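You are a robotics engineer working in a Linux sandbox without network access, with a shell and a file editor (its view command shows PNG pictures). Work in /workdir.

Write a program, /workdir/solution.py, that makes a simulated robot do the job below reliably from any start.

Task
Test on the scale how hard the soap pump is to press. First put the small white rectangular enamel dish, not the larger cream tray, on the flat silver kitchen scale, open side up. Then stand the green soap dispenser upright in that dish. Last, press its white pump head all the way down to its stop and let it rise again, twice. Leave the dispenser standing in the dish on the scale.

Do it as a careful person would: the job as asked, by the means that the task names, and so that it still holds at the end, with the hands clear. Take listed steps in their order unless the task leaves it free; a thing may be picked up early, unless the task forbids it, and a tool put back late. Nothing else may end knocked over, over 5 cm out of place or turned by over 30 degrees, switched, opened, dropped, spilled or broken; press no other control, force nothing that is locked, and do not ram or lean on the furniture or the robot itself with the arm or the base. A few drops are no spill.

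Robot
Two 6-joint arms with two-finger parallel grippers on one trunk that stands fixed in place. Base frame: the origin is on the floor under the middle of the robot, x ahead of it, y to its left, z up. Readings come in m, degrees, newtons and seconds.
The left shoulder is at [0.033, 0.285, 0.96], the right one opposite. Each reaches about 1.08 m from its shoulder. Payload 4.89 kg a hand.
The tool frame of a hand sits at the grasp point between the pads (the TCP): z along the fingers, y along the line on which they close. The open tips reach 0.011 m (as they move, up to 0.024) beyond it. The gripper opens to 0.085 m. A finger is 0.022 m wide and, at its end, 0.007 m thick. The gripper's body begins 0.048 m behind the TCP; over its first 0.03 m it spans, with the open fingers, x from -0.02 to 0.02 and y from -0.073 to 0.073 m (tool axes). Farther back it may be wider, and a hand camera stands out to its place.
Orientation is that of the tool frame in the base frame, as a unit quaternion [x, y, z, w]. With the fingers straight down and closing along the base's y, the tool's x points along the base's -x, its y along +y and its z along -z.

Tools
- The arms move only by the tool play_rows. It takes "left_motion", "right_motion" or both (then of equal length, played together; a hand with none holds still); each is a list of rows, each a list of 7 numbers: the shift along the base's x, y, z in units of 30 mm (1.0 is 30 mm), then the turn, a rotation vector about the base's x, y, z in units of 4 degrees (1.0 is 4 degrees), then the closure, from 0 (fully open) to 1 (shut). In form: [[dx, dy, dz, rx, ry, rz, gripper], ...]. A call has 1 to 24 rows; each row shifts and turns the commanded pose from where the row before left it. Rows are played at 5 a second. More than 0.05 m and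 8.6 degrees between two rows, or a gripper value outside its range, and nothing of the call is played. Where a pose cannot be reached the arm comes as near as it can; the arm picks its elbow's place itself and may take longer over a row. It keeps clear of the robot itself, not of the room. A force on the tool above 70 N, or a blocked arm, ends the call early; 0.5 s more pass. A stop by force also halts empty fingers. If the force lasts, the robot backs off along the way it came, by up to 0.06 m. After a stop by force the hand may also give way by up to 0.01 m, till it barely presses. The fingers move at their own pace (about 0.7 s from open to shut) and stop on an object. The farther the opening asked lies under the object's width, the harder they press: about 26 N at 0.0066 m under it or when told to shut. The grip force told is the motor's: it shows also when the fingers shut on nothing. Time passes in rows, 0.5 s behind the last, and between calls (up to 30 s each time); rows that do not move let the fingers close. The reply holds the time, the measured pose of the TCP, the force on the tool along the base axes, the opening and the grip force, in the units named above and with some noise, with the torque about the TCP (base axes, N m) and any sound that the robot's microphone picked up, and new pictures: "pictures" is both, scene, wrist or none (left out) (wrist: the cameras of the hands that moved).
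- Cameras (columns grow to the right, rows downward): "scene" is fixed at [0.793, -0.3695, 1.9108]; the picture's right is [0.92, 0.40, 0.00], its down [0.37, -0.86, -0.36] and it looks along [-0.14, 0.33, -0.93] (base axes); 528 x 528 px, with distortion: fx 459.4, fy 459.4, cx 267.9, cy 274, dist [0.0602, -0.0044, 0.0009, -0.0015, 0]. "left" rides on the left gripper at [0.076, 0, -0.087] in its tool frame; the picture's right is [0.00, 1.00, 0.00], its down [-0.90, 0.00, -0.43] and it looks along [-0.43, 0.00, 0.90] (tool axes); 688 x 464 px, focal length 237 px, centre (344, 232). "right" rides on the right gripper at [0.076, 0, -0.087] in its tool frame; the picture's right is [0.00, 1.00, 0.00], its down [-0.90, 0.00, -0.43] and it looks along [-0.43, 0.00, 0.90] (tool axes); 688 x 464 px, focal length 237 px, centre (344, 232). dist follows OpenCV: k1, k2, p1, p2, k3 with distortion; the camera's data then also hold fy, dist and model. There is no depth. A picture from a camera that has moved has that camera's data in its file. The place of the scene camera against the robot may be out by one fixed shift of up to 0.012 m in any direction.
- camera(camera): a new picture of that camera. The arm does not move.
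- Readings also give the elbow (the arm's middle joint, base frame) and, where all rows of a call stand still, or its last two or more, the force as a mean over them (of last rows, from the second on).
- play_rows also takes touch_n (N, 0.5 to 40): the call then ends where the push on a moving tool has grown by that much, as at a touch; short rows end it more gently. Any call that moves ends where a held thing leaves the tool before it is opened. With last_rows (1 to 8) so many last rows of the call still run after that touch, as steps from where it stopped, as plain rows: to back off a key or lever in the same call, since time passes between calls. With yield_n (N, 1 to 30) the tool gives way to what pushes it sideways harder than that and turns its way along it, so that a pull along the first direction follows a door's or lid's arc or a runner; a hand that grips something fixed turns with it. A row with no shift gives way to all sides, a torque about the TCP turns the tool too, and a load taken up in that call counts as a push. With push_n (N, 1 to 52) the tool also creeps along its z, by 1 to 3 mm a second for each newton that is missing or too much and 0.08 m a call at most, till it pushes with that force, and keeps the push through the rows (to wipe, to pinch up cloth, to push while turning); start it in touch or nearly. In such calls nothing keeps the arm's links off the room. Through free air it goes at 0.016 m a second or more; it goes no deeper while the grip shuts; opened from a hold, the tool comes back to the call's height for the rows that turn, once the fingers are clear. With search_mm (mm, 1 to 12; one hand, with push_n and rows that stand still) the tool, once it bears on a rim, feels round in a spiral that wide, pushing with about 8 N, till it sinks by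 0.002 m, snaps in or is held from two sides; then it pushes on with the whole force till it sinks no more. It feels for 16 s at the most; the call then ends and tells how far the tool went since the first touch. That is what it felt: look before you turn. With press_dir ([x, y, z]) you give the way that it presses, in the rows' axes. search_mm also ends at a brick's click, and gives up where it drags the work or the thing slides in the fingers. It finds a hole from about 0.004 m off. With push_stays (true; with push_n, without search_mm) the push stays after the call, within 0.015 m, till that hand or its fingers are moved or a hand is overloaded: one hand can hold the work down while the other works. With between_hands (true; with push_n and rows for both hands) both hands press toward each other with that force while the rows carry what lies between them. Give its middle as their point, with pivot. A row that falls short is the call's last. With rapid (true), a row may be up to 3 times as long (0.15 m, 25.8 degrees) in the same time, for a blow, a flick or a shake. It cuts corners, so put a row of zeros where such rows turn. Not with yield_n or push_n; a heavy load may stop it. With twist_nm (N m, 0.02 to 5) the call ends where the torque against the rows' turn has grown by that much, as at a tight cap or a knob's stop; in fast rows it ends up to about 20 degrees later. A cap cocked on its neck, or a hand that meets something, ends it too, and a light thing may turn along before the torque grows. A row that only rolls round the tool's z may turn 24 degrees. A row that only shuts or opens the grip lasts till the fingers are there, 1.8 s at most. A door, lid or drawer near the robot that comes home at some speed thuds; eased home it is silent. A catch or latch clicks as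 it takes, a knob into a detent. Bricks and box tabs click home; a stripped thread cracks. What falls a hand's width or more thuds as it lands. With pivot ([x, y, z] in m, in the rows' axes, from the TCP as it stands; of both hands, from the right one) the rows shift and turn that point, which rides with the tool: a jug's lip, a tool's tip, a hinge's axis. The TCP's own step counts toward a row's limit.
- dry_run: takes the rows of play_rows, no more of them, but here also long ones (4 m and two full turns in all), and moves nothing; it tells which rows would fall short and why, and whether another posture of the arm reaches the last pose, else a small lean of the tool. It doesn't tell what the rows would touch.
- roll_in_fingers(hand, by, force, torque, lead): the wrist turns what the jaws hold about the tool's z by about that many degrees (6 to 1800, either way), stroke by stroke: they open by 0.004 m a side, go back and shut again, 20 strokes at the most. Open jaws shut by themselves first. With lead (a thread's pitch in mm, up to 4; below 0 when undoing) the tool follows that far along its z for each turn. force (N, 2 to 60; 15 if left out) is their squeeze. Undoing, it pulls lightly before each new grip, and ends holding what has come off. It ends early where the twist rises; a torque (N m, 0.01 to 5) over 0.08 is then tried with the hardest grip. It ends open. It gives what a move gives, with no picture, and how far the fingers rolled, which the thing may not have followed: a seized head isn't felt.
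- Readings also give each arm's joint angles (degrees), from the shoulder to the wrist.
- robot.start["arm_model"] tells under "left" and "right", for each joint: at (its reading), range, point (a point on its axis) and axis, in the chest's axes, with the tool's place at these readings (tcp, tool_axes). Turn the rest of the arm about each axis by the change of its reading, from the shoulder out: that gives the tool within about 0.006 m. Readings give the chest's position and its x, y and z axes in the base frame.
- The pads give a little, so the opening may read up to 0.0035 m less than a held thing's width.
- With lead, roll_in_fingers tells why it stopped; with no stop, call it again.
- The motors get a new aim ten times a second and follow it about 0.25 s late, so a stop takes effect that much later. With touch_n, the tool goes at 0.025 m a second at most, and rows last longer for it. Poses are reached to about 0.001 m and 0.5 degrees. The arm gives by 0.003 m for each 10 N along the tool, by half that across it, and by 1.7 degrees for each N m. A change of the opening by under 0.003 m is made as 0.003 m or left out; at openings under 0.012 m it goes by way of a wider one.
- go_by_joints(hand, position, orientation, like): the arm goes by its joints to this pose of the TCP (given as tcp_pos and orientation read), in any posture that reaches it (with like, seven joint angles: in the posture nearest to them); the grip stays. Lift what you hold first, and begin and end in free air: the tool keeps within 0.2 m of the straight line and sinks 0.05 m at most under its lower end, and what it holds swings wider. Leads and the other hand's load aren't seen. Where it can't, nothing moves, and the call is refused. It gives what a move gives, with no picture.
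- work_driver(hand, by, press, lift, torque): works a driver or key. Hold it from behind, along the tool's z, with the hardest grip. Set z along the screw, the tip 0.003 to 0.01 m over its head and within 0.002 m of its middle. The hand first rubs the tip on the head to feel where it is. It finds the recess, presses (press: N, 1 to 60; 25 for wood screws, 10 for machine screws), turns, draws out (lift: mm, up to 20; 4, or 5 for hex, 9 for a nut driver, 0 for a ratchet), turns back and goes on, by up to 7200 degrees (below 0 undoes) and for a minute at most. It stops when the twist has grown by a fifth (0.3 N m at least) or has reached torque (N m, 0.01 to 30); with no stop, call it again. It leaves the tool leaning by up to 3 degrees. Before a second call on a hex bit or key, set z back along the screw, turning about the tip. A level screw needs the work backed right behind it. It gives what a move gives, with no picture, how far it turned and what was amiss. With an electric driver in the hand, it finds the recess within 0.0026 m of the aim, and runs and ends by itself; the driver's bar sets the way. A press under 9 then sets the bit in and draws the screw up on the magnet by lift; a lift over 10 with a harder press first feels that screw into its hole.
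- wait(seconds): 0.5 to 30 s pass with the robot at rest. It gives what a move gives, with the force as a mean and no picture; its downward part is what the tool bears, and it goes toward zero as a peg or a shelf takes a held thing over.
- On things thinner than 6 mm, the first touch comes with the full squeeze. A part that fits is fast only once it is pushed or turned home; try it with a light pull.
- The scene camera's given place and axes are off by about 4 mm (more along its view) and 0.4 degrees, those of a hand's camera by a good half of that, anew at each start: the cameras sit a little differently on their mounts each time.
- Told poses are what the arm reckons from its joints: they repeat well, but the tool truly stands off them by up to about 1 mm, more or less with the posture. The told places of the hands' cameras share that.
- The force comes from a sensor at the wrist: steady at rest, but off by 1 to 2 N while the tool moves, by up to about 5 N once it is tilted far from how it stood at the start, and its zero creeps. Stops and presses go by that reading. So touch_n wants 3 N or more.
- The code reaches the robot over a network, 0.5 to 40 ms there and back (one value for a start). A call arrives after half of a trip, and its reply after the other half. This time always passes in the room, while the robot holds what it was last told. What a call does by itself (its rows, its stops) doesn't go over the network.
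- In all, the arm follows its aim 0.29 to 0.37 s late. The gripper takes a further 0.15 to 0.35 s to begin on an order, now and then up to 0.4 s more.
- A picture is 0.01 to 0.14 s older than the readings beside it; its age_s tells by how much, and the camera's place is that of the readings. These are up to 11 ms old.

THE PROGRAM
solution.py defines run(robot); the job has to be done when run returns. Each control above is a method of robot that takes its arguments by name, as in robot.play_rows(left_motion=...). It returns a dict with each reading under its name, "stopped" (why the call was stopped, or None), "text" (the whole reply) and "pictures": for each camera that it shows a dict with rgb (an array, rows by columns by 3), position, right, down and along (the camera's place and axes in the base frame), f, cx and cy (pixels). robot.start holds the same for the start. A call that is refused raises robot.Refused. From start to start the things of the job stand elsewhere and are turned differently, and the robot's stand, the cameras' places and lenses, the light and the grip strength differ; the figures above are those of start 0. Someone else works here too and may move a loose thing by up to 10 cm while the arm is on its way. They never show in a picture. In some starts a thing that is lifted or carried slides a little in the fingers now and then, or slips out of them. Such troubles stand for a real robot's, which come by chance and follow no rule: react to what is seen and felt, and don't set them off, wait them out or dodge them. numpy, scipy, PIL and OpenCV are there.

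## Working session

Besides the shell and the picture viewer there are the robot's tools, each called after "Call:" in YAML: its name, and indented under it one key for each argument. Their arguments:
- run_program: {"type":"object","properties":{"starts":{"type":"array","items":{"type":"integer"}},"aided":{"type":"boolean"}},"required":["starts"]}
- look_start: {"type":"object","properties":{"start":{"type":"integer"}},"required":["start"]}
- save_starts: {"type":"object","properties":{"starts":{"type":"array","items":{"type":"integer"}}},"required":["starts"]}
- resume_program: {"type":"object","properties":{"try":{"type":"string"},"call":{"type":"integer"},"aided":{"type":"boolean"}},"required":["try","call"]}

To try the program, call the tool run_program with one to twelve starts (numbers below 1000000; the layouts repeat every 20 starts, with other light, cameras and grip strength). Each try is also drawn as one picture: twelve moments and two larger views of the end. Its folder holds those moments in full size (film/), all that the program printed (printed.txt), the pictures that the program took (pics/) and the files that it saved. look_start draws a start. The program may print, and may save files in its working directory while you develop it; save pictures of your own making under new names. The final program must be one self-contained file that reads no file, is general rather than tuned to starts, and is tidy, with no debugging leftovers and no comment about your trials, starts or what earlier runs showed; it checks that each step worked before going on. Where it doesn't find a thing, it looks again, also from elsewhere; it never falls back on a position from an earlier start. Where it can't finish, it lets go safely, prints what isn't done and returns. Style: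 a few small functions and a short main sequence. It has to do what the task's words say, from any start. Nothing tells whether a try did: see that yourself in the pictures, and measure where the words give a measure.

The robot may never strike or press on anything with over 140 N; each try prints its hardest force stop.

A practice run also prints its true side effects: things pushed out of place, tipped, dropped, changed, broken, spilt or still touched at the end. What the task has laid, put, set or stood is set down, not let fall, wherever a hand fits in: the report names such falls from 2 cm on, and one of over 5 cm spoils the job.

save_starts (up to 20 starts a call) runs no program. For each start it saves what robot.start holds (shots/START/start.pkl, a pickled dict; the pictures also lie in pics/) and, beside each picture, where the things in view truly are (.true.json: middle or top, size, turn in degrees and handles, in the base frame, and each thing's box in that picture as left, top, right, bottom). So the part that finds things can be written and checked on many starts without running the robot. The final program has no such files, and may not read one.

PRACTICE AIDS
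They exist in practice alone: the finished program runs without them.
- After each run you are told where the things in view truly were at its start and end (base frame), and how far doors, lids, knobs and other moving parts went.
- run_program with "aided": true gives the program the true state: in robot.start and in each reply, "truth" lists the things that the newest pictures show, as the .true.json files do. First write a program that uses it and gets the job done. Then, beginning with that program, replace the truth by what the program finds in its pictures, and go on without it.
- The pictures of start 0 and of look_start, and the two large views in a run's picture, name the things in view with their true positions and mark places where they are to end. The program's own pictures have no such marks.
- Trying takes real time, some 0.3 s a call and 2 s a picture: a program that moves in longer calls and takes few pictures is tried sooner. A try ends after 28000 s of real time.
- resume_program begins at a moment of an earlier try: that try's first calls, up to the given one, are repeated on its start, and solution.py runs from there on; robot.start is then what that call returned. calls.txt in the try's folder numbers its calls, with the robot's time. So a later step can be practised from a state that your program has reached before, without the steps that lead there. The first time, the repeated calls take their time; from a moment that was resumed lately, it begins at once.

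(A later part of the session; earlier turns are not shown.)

Call:
run_program:
  starts: [0,2,4,7]
  aided: true

```text
start 0: the program ran to its end; ended at 214 s after 111 calls; force stops 0; side effects: none; picture: runs/009_start0/film.png
truly, at the start (base frame, m): white enamel dish middle [0.77, -0.343, 0.883], turned -91.0 degrees; kitchen scale pan top [0.698, 0.08, 0.868], turned -90.0 degrees; soap dispenser middle [0.868, 0.283, 0.918], turned -57.0 degrees; soap dispenser pump middle [0.863, 0.291, 1.008], slid to -0.0 (shut 0.0, open 0.013); glass tumbler middle [0.596, -0.268, 0.901], turned -90.0 degrees; glass tumbler middle [0.602, -0.354, 0.901], turned -90.0 degrees
truly, at the end (base frame, m): white enamel dish middle [0.7, 0.078, 0.891], turned -90.0 degrees; kitchen scale pan top [0.698, 0.08, 0.868], turned -90.0 degrees; soap dispenser middle [0.702, 0.078, 0.94], turned -1.0 degrees; soap dispenser pump middle [0.692, 0.078, 1.03], slid to -0.0 (shut 0.0, open 0.013); glass tumbler middle [0.602, -0.354, 0.901], turned -90.0 degrees; glass tumbler middle [0.596, -0.268, 0.901], turned -90.0 degrees
truly, parts that move: soap dispenser pump slides from 0 (shut) to 13 (open) mm: -0 at the start, -0 to 13 on the way, -0 at the end; kitchen scale tare button slides from 0 (shut) to 2 (open) mm: -0 at the start, -0 to -0 on the way, -0 at the end; top linen unit drawer slides from 0 (shut) to 495 (open) mm: 0 at the start, 0 to 0 on the way, 0 at the end; blue spray trigger turns from 0 (shut) to 20 (open) degrees: -0 at the start, -0 to -0 on the way, -0 at the end; tap spout turns from 0 (shut) to -55 (open) degrees: 0 at the start, 0 to 0 on the way, 0 at the end; tap lever turns from 0 (shut) to 50 (open) degrees: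 0 at the start, 0 to 0 on the way, 0 at the end; warm water key slides from 0 (shut) to 3 (open) mm: -0 at the start, -0 to -0 on the way, -0 at the end; pure water key slides from 0 (shut) to 3 (open) mm: -0 at the start, -0 to -0 on the way, -0 at the end
Setback: the dispenser slid off its collar.
Done. The pump reached its stop at no more than 20 N.

start 2: the program ran to its end; ended at 165 s after 84 calls; force stops 0; side effects: none; picture: runs/009_start2/film.png
truly, at the start (base frame, m): white enamel dish middle [0.77, -0.293, 0.883], turned -91.0 degrees; kitchen scale pan top [0.698, 0.13, 0.868], turned -90.0 degrees; soap dispenser middle [0.617, 0.364, 0.918], turned 56.0 degrees; soap dispenser pump middle [0.612, 0.356, 1.008], slid to -0.0 (shut 0.0, open 0.013); glass tumbler middle [0.596, -0.218, 0.901], turned -90.0 degrees
truly, at the end (base frame, m): white enamel dish middle [0.699, 0.127, 0.891], turned -90.0 degrees; kitchen scale pan top [0.698, 0.13, 0.868], turned -90.0 degrees; soap dispenser middle [0.693, 0.126, 0.94], turned 9.0 degrees; soap dispenser pump middle [0.683, 0.125, 1.03], slid to -0.0 (shut 0.0, open 0.013); glass tumbler middle [0.602, -0.304, 0.901], turned -90.0 degrees; glass tumbler middle [0.596, -0.218, 0.901], turned -90.0 degrees
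truly, parts that move: soap dispenser pump slides from 0 (shut) to 13 (open) mm: -0 at the start, -0 to 13 on the way, -0 at the end; kitchen scale tare button slides from 0 (shut) to 2 (open) mm: -0 at the start, -0 to -0 on the way, -0 at the end; top linen unit drawer slides from 0 (shut) to 495 (open) mm: 0 at the start, 0 to 0 on the way, 0 at the end; blue spray trigger turns from 0 (shut) to 20 (open) degrees: -0 at the start, -0 to -0 on the way, -0 at the end; green spray trigger turns from 0 (shut) to 20 (open) degrees: -0 at the start, -0 to -0 on the way, -0 at the end; tap spout turns from 0 (shut) to -55 (open) degrees: 0 at the start, 0 to 0 on the way, 0 at the end; tap lever turns from 0 (shut) to 50 (open) degrees: 0 at the start, 0 to 0 on the way, 0 at the end; rinse water key slides from 0 (shut) to 3 (open) mm: -0 at the start, -0 to -0 on the way, -0 at the end
Done. The pump reached its stop at no more than 16 N.

start 4: the program ran to its end; ended at 158 s after 83 calls; force stops 0; side effects: none; picture: runs/009_start4/film.png
truly, at the start (base frame, m): white enamel dish middle [0.77, -0.343, 0.883], turned -91.0 degrees; kitchen scale pan top [0.698, 0.08, 0.868], turned -90.0 degrees; soap dispenser middle [0.794, 0.23, 0.918], turned -114.0 degrees; soap dispenser pump middle [0.798, 0.239, 1.008], slid to -0.0 (shut 0.0, open 0.013); glass tumbler middle [0.596, -0.268, 0.901], turned -90.0 degrees; glass tumbler middle [0.603, -0.354, 0.901], turned -90.0 degrees; tall white cup middle [0.736, -0.165, 0.909], turned -90.0 degrees; kitchen scale tare button middle [0.594, 0.025, 0.869], slid to -0.0 (shut 0.0, open 0.002)
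truly, at the end (base frame, m): white enamel dish middle [0.699, 0.075, 0.891], turned -90.0 degrees; kitchen scale pan top [0.698, 0.08, 0.868], turned -90.0 degrees; soap dispenser middle [0.701, 0.074, 0.94], turned -175.0 degrees; soap dispenser pump middle [0.71, 0.075, 1.03], slid to -0.0 (shut 0.0, open 0.013); glass tumbler middle [0.603, -0.354, 0.901], turned -90.0 degrees; glass tumbler middle [0.596, -0.268, 0.901], turned -90.0 degrees
truly, parts that move: soap dispenser pump slides from 0 (shut) to 13 (open) mm: -0 at the start, -0 to 13 on the way, -0 at the end; kitchen scale tare button slides from 0 (shut) to 2 (open) mm: -0 at the start, -0 to -0 on the way, -0 at the end; top linen unit drawer slides from 0 (shut) to 495 (open) mm: 0 at the start, 0 to 0 on the way, 0 at the end; blue spray trigger turns from 0 (shut) to 20 (open) degrees: -0 at the start, -0 to -0 on the way, -0 at the end; green spray trigger turns from 0 (shut) to 20 (open) degrees: -0 at the start, -0 to -0 on the way, -0 at the end; tap spout turns from 0 (shut) to -55 (open) degrees: 0 at the start, 0 to 0 on the way, 0 at the end; warm water key slides from 0 (shut) to 3 (open) mm: -0 at the start, -0 to -0 on the way, -0 at the end; pure water key slides from 0 (shut) to 3 (open) mm: -0 at the start, -0 to -0 on the way, -0 at the end
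Done. The pump reached its stop at no more than 16 N.

start 7: the program ran to its end; ended at 167 s after 85 calls; force stops 0; side effects: none; picture: runs/009_start7/film.png
truly, at the start (base frame, m): white enamel dish middle [0.82, -0.293, 0.883], turned -91.0 degrees; kitchen scale pan top [0.748, 0.13, 0.868], turned -90.0 degrees; soap dispenser middle [0.891, 0.337, 0.918], turned -72.0 degrees; soap dispenser pump middle [0.888, 0.346, 1.008], slid to -0.0 (shut 0.0, open 0.013); glass tumbler middle [0.646, -0.218, 0.901], turned -90.0 degrees; glass tumbler middle [0.653, -0.304, 0.901], turned -90.0 degrees; kitchen scale tare button middle [0.644, 0.075, 0.869], slid to -0.0 (shut 0.0, open 0.002)
truly, at the end (base frame, m): white enamel dish middle [0.75, 0.125, 0.891], turned -89.0 degrees; kitchen scale pan top [0.748, 0.13, 0.868], turned -90.0 degrees; soap dispenser middle [0.748, 0.121, 0.94], turned -8.0 degrees; soap dispenser pump middle [0.739, 0.122, 1.03], slid to -0.0 (shut 0.0, open 0.013); glass tumbler middle [0.653, -0.304, 0.901], turned -90.0 degrees; glass tumbler middle [0.646, -0.218, 0.901], turned -90.0 degrees
truly, parts that move: soap dispenser pump slides from 0 (shut) to 13 (open) mm: -0 at the start, -0 to 13 on the way, -0 at the end; kitchen scale tare button slides from 0 (shut) to 2 (open) mm: -0 at the start, -0 to -0 on the way, -0 at the end; top linen unit drawer slides from 0 (shut) to 495 (open) mm: 0 at the start, 0 to 0 on the way, 0 at the end; blue spray trigger turns from 0 (shut) to 20 (open) degrees: -0 at the start, -0 to -0 on the way, -0 at the end; tap spout turns from 0 (shut) to -55 (open) degrees: 0 at the start, 0 to 0 on the way, 0 at the end; water heat dial turns from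 0 (shut) to 120 (open) degrees: 0 at the start, 0 to 0 on the way, 0 at the end; warm water key slides from 0 (shut) to 3 (open) mm: -0 at the start, -0 to -0 on the way, -0 at the end; rinse water key slides from 0 (shut) to 3 (open) mm: -0 at the start, -0 to -0 on the way, -0 at the end
Done. The pump reached its stop at no more than 20 N.
```

```bash
cd /workdir/runs; cat 009_start2/log.txt | cut -c1-170; grep -h "ERR\|!!!" 009_start0/log.txt 009_start4/log.txt 009_start7/log.txt
```

```text
  1 2s l [482, 287, 1258] F [0.0, 0.1, -0.1] g 0.0851   
  2 4s l [400, 400, 1220] F [0.4, -0.4, 0.1] g 0.0851   
  3 6s r [373, -105, 1283] F [-0.1, 0.1, 0.2] g 0.0851   
  4 8s r [400, -400, 1219] F [0.1, 0.1, 0.3] g 0.0851   
  5 pic scene B [0.617, 0.364, 0.918] 56.0 0 D [0.77, -0.293, 0.883] -91.0 0
      spot_outline scale [682, 130, 868] h1 t0 s0.71 ERR [-16, 0, 0] y1 ttNone
  6 14s r [636, 130, 1091] F [0.2, -1.1, -0.1] g 0.0851   
  7 pic right B [0.617, 0.364, 0.918] 56.0 0 D [0.77, -0.293, 0.883] -91.0 0
      spot_outline scale [694, 130, 868] h0 t0 s0.85 ERR [-4, 0, 0] y0 ttNone
  8 pic scene B [0.617, 0.364, 0.918] 56.0 0 D [0.77, -0.293, 0.883] -91.0 0
      spot_outline dish [753, -290, 908] h-1 t0 s0.83 ERR [-17, 3, 2] y-0 tt0
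  9 19s r [708, -290, 1090] F [0.3, -0.6, -0.3] g 0.0851   
 10 pic right B [0.617, 0.364, 0.918] 56.0 0 D [0.77, -0.293, 0.883] -91.0 0
      spot_outline dish [765, -293, 906] h-1 t1 s0.97 ERR [-5, 0, 0] y0 tt0
      spot_outline tray [762, -268, 897] h1 t0 s0.81
 11 22s r [742, -225, 1017] F [0.3, -1.5, 0.0] g 0.0346   
 12 24s r [743, -226, 968] F [0.1, -1.3, -0.1] g 0.0346   
 13 pic right B [0.617, 0.364, 0.918] 56.0 0 D [0.77, -0.293, 0.883] -91.0 0
      fit_outline dish [766, -292, 907] h-1 t0 s0.81 ERR [-4, 1, 1] y-0 tt0
 14 29s r [766, -239, 892] F [0.3, -1.4, 0.0] g 0.0346 {'touch_n': 6}  
 15 31s r [766, -239, 893] F [0.2, -1.5, 2.6] g 0.003   
 16 34s r [766, -239, 1039] F [0.7, -1.1, -3.3] g 0.003   
 17 40s r [694, 154, 1040] F [0.4, -1.3, -2.7] g 0.003   
 18 42s r [694, 183, 940] F [0.7, -1.2, -2.8] g 0.003   
 19 45s r [694, 183, 905] F [0.5, -1.3, -2.3] g 0.003 {'touch_n': 4} stopped in row 11 (right hand): the force on the tool changed by as much as was asked; the 
 20 46s r [694, 183, 905] F [0.4, -0.7, -1.5] g 0.003   
 21 48s r [694, 183, 905] F [0.3, -1.4, -0.4] g 0.0338   
 22 51s r [675, 193, 961] F [0.5, -1.1, -0.4] g 0.0338   
 23 54s r [675, 193, 1090] F [0.5, -1.4, -0.4] g 0.0338   
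 24 56s r [649, 130, 1091] F [0.9, -0.9, -0.1] g 0.0851   
 25 pic right B [0.617, 0.364, 0.918] 56.0 0 D [0.699, 0.127, 0.891] -90.0 0
      spot_outline dish [694, 127, 914] h1 t1 s0.90 ERR [-5, 0, 0] y1 tt0
 26 58s r [649, 130, 1110] F [0.5, -0.9, -0.5] g 0.0851   
 27 62s r [399, -400, 1220] F [-0.3, -0.3, 0.1] g 0.0851   
 28 pic scene B [0.617, 0.364, 0.918] 56.0 0 D [0.699, 0.127, 0.891] -90.0 0
 29 65s l [557, 409, 1089] F [-0.5, 0.0, -0.1] g 0.0851   
 30 pic left B [0.617, 0.364, 0.918] 56.0 0 D [0.699, 0.127, 0.891] -90.0 0
 31 67s l [556, 309, 1090] F [-0.2, -0.3, -0.1] g 0.0851   
 32 pic left B [0.617, 0.364, 0.918] 56.0 0 D [0.699, 0.127, 0.891] -90.0 0
      spot_dispenser bottle [616, 365, 850] h51 t0 s0.82 ERR [-1, 1, 0] y-5 tt0
 33 dry every row is in reach
 34 70s l [615, 364, 1080] F [0.0, -0.3, -0.1] g 0.0851   
 35 72s l [616, 365, 1049] F [0.1, -0.3, 0.4] g 0.0851   
 36 pic left B [0.617, 0.364, 0.918] 56.0 0 D [0.699, 0.127, 0.891] -90.0 0
      refit_dispenser bottle [617, 365, 850] h56 t0 s0.85 ERR [0, 1, 0] y-0 tt0
 37 74s l [616, 365, 1049] F [0.0, -0.3, 0.4] g 0.0642   
 38 78s l [617, 366, 974] F [-0.2, 0.4, 0.2] g 0.0642 {'touch_n': 6}  
 39 80s l [617, 366, 974] F [0.2, 0.0, 0.3] g 0.0304   
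 40 83s l [617, 365, 1013] F [-0.1, -0.1, -2.6] g 0.0304   
 41 86s l [636, 308, 1014] F [0.0, 0.1, -2.6] g 0.0304   
 42 88s l [636, 308, 1078] F [0.0, 0.3, -2.8] g 0.0304   
 43 93s l [694, 127, 1077] F [0.0, 0.0, -2.3] g 0.0304   
 44 97s l [694, 127, 1000] F [0.1, 0.0, -1.7] g 0.0304 {'touch_n': 4} stopped in row 19 (left hand): the force on the tool changed by as much as was asked; the  
 45 99s l [694, 127, 1000] F [-0.1, -0.1, 0.1] g 0.0304   
 46 101s l [694, 127, 999] F [-0.1, -0.3, 0.2] g 0.0635   
 47 103s l [694, 127, 1059] F [-0.1, 0.0, -0.1] g 0.0635   
 48 105s l [694, 127, 1091] F [0.1, 0.0, -0.2] g 0.0635   
 49 107s l [649, 177, 1090] F [0.0, 0.0, -0.4] g 0.0851   
 50 pic left B [0.693, 0.127, 0.94] 9.0 0 D [0.699, 0.127, 0.891] -90.0 0
 51 108s l [649, 77, 1090] F [-0.4, 0.0, 0.0] g 0.0851   
 52 pic left B [0.693, 0.127, 0.94] 9.0 0 D [0.699, 0.127, 0.891] -90.0 0
      spot_dispenser bottle [692, 128, 871] h8 t0 s0.88 ERR [-1, 1, 0] y-1 tt0
 53 111s l [691, 128, 1081] F [-0.3, -0.2, 0.1] g 0.0851   
 54 pic left B [0.693, 0.127, 0.94] 9.0 0 D [0.699, 0.127, 0.891] -90.0 0
      refit_dispenser bottle [693, 128, 871] h9 t0 s0.85 ERR [0, 1, 0] y0 tt0
 55 114s l [691, 128, 1081] F [-0.2, 0.0, -0.1] g 0.0   
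 56 116s l [691, 128, 1065] F [-0.3, -0.1, 0.1] g 0.0   
 57 118s l [692, 128, 1058] F [-0.5, -0.2, 1.8] g 0.0 {'touch_n': 3} stopped in row 8 (left hand): the force on the tool changed by as much as was asked; the c 
 58 120s l [692, 128, 1051] F [-1.0, 0.3, 10.1] g 0.0 {'push_n': 12}  
 59 122s l [692, 128, 1046] F [-0.9, 0.5, 14.9] g 0.0 {'push_n': 16}  
 60 124s l [692, 128, 1046] F [-1.7, 0.9, 20.6] g 0.0 {'push_n': 20}  
 61 126s l [692, 128, 1052] F [-0.2, -0.7, 8.4] g 0.0   
 62 128s l [692, 128, 1056] F [-0.6, -0.7, 4.7] g 0.0   
 63 129s l [692, 128, 1056] F [-0.4, -0.6, 4.8] g 0.0   
 64 132s l [692, 128, 1078] F [-0.1, 0.3, -0.3] g 0.0   
 65 133s l [692, 128, 1080] F [-0.2, 0.0, -0.5] g 0.0   
 66 pic left B [0.693, 0.127, 0.94] 9.0 0 D [0.7, 0.127, 0.891] -90.0 0
      refit_dispenser bottle [694, 128, 871] h10 t0 s0.84 ERR [1, 1, 0] y1 tt0
 67 135s l [692, 128, 1066] F [0.1, -0.2, 0.5] g 0.0   
 68 137s l [692, 128, 1058] F [-0.1, -0.4, 2.4] g 0.0 {'touch_n': 3} stopped in row 9 (left hand): the force on the tool changed by as much as was asked; the c 
 69 140s l [692, 128, 1051] F [-0.9, -0.1, 9.9] g 0.0 {'push_n': 12}  
 70 142s l [692, 128, 1046] F [-0.3, 0.5, 14.8] g 0.0 {'push_n': 16}  
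 71 144s l [692, 128, 1046] F [-0.7, 0.7, 20.5] g 0.0 {'push_n': 20}  
 72 146s l [692, 128, 1052] F [0.0, -0.4, 8.7] g 0.0   
 73 148s l [691, 128, 1055] F [1.1, 0.5, 5.5] g 0.0   
 74 149s l [691, 128, 1055] F [0.8, 0.4, 5.3] g 0.0   
 75 151s l [692, 128, 1077] F [-0.3, 0.1, -0.2] g 0.0   
 76 153s l [692, 128, 1090] F [0.1, 0.0, -0.6] g 0.0   
 77 155s l [649, 130, 1091] F [-0.4, 0.1, -0.5] g 0.0851   
 78 pic left B [0.693, 0.126, 0.94] 9.0 0 D [0.699, 0.127, 0.891] -90.0 0
      spot_outline dish [695, 128, 917] h0 t1 s0.85 ERR [-4, 1, 3] y0 tt0
 79 157s l [651, 178, 1090] F [-0.4, -0.2, -0.2] g 0.0851   
 80 pic left B [0.693, 0.126, 0.94] 9.0 0 D [0.699, 0.127, 0.891] -90.0 0
 81 159s l [650, 77, 1090] F [-0.7, 0.3, -0.4] g 0.0851   
 82 pic left B [0.693, 0.126, 0.94] 9.0 0 D [0.699, 0.127, 0.891] -90.0 0
      spot_dispenser bottle [692, 127, 871] h6 t0 s0.88 ERR [-1, 1, 0] y-3 tt0
 83 161s l [650, 78, 1110] F [-0.7, -0.5, -0.5] g 0.0851   
 84 165s l [400, 400, 1220] F [0.4, 0.0, -0.2] g 0.0851   
cpu 8.309008613000001
      spot_outline scale [708, 61, 868] h-2 t0 s0.59 ERR [10, -19, 0] y-2 ttNone
      spot_outline scale [701, 80, 868] h0 t0 s0.76 ERR [3, 0, 0] y0 ttNone
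      spot_outline dish [775, -353, 908] h-1 t0 s0.93 ERR [5, -10, 2] y-0 tt0
      spot_outline dish [772, -342, 904] h-1 t0 s0.98 ERR [1, 1, -2] y0 tt0
      fit_outline dish [772, -342, 905] h-1 t0 s0.85 ERR [2, 1, -1] y0 tt0
      spot_outline dish [701, 78, 912] h0 t2 s0.91 ERR [1, 1, -2] y0 tt0
      spot_dispenser bottle [866, 283, 850] h-55 t0 s0.87 ERR [-2, 0, 0] y2 tt0
      refit_dispenser bottle [868, 282, 850] h-57 t0 s0.87 ERR [0, -1, 0] y0 tt0
!!!! the dispenser slid off its collar
      spot_outline dish [707, 64, 908] h-0 t0 s0.87 ERR [7, -14, -6] y-0 tt0
      spot_outline dish [701, 78, 912] h0 t2 s0.94 ERR [1, 1, -2] y0 tt0
      spot_dispenser bottle [825, 226, 850] h-0 t0 s0.93 ERR [-3, 0, 0] y1 tt0
      refit_dispenser bottle [828, 226, 850] h0 t0 s0.90 ERR [0, 0, 0] y1 tt0
      spot_dispenser bottle [699, 78, 871] h-3 t0 s0.91 ERR [-2, 0, 0] y-2 tt0
      refit_dispenser bottle [701, 78, 871] h-1 t0 s0.82 ERR [0, 0, 0] y-0 tt0
      refit_dispenser bottle [701, 78, 871] h-1 t0 s0.82 ERR [0, 0, 0] y0 tt0
      spot_outline dish [695, 78, 916] h0 t1 s0.85 ERR [-5, 0, 2] y0 tt0
      spot_dispenser bottle [699, 79, 871] h-1 t0 s0.91 ERR [-3, 1, 0] y-0 tt0
      spot_outline scale [705, 83, 868] h1 t0 s0.73 ERR [7, 3, 0] y1 ttNone
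      spot_outline scale [700, 76, 868] h0 t0 s0.83 ERR [2, -4, 0] y0 ttNone
      spot_outline dish [777, -338, 908] h-1 t0 s0.82 ERR [7, 5, 2] y-0 tt0
      spot_outline dish [771, -345, 908] h-1 t0 s0.98 ERR [1, -2, 2] y0 tt0
      fit_outline dish [771, -343, 909] h-1 t1 s0.85 ERR [1, 0, 3] y0 tt0
      spot_outline dish [699, 73, 916] h0 t2 s0.84 ERR [0, -3, 2] y0 tt0
      spot_dispenser bottle [793, 228, 850] h61 t0 s0.86 ERR [-1, -2, 0] y-5 tt0
      refit_dispenser bottle [795, 229, 850] h66 t0 s0.92 ERR [1, -1, 0] y0 tt0
      spot_dispenser bottle [699, 73, 871] h6 t0 s0.89 ERR [-2, -1, 0] y1 tt0
      refit_dispenser bottle [700, 73, 871] h6 t0 s0.90 ERR [-1, -1, 0] y1 tt0
      refit_dispenser bottle [700, 73, 871] h6 t0 s0.89 ERR [-1, -1, 0] y1 tt0
      spot_outline dish [696, 74, 915] h-0 t2 s0.83 ERR [-4, -2, 1] y-0 tt0
      spot_dispenser bottle [699, 72, 871] h5 t0 s0.90 ERR [-2, -2, 0] y0 tt0
      spot_outline scale [742, 131, 868] h-0 t0 s0.79 ERR [-6, 1, 0] y-0 ttNone
      spot_outline scale [751, 130, 868] h-0 t0 s0.84 ERR [3, 0, 0] y-0 ttNone
      spot_outline dish [811, -289, 908] h-1 t0 s0.95 ERR [-9, 4, 2] y0 tt0
      spot_outline dish [821, -293, 905] h-1 t1 s0.96 ERR [1, 0, -1] y0 tt0
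      fit_outline dish [821, -292, 906] h-1 t0 s0.85 ERR [1, 1, 0] y-0 tt0
      spot_outline dish [751, 126, 913] h1 t1 s0.93 ERR [1, 1, -1] y-0 tt0
      spot_dispenser bottle [891, 338, 850] h-68 t0 s0.81 ERR [0, 1, 0] y4 tt0
      refit_dispenser bottle [894, 337, 850] h-70 t0 s0.83 ERR [3, 0, 0] y2 tt0
      spot_dispenser bottle [748, 123, 871] h-7 t0 s0.87 ERR [0, 2, 0] y1 tt0
      refit_dispenser bottle [749, 123, 871] h-8 t0 s0.79 ERR [1, 2, 0] y0 tt0
      refit_dispenser bottle [750, 122, 871] h-8 t0 s0.77 ERR [2, 1, 0] y-0 tt0
      spot_outline dish [749, 127, 914] h1 t2 s0.79 ERR [-2, 3, 0] y0 tt0
      spot_dispenser bottle [748, 123, 871] h-8 t0 s0.88 ERR [0, 2, 0] y0 tt0
```

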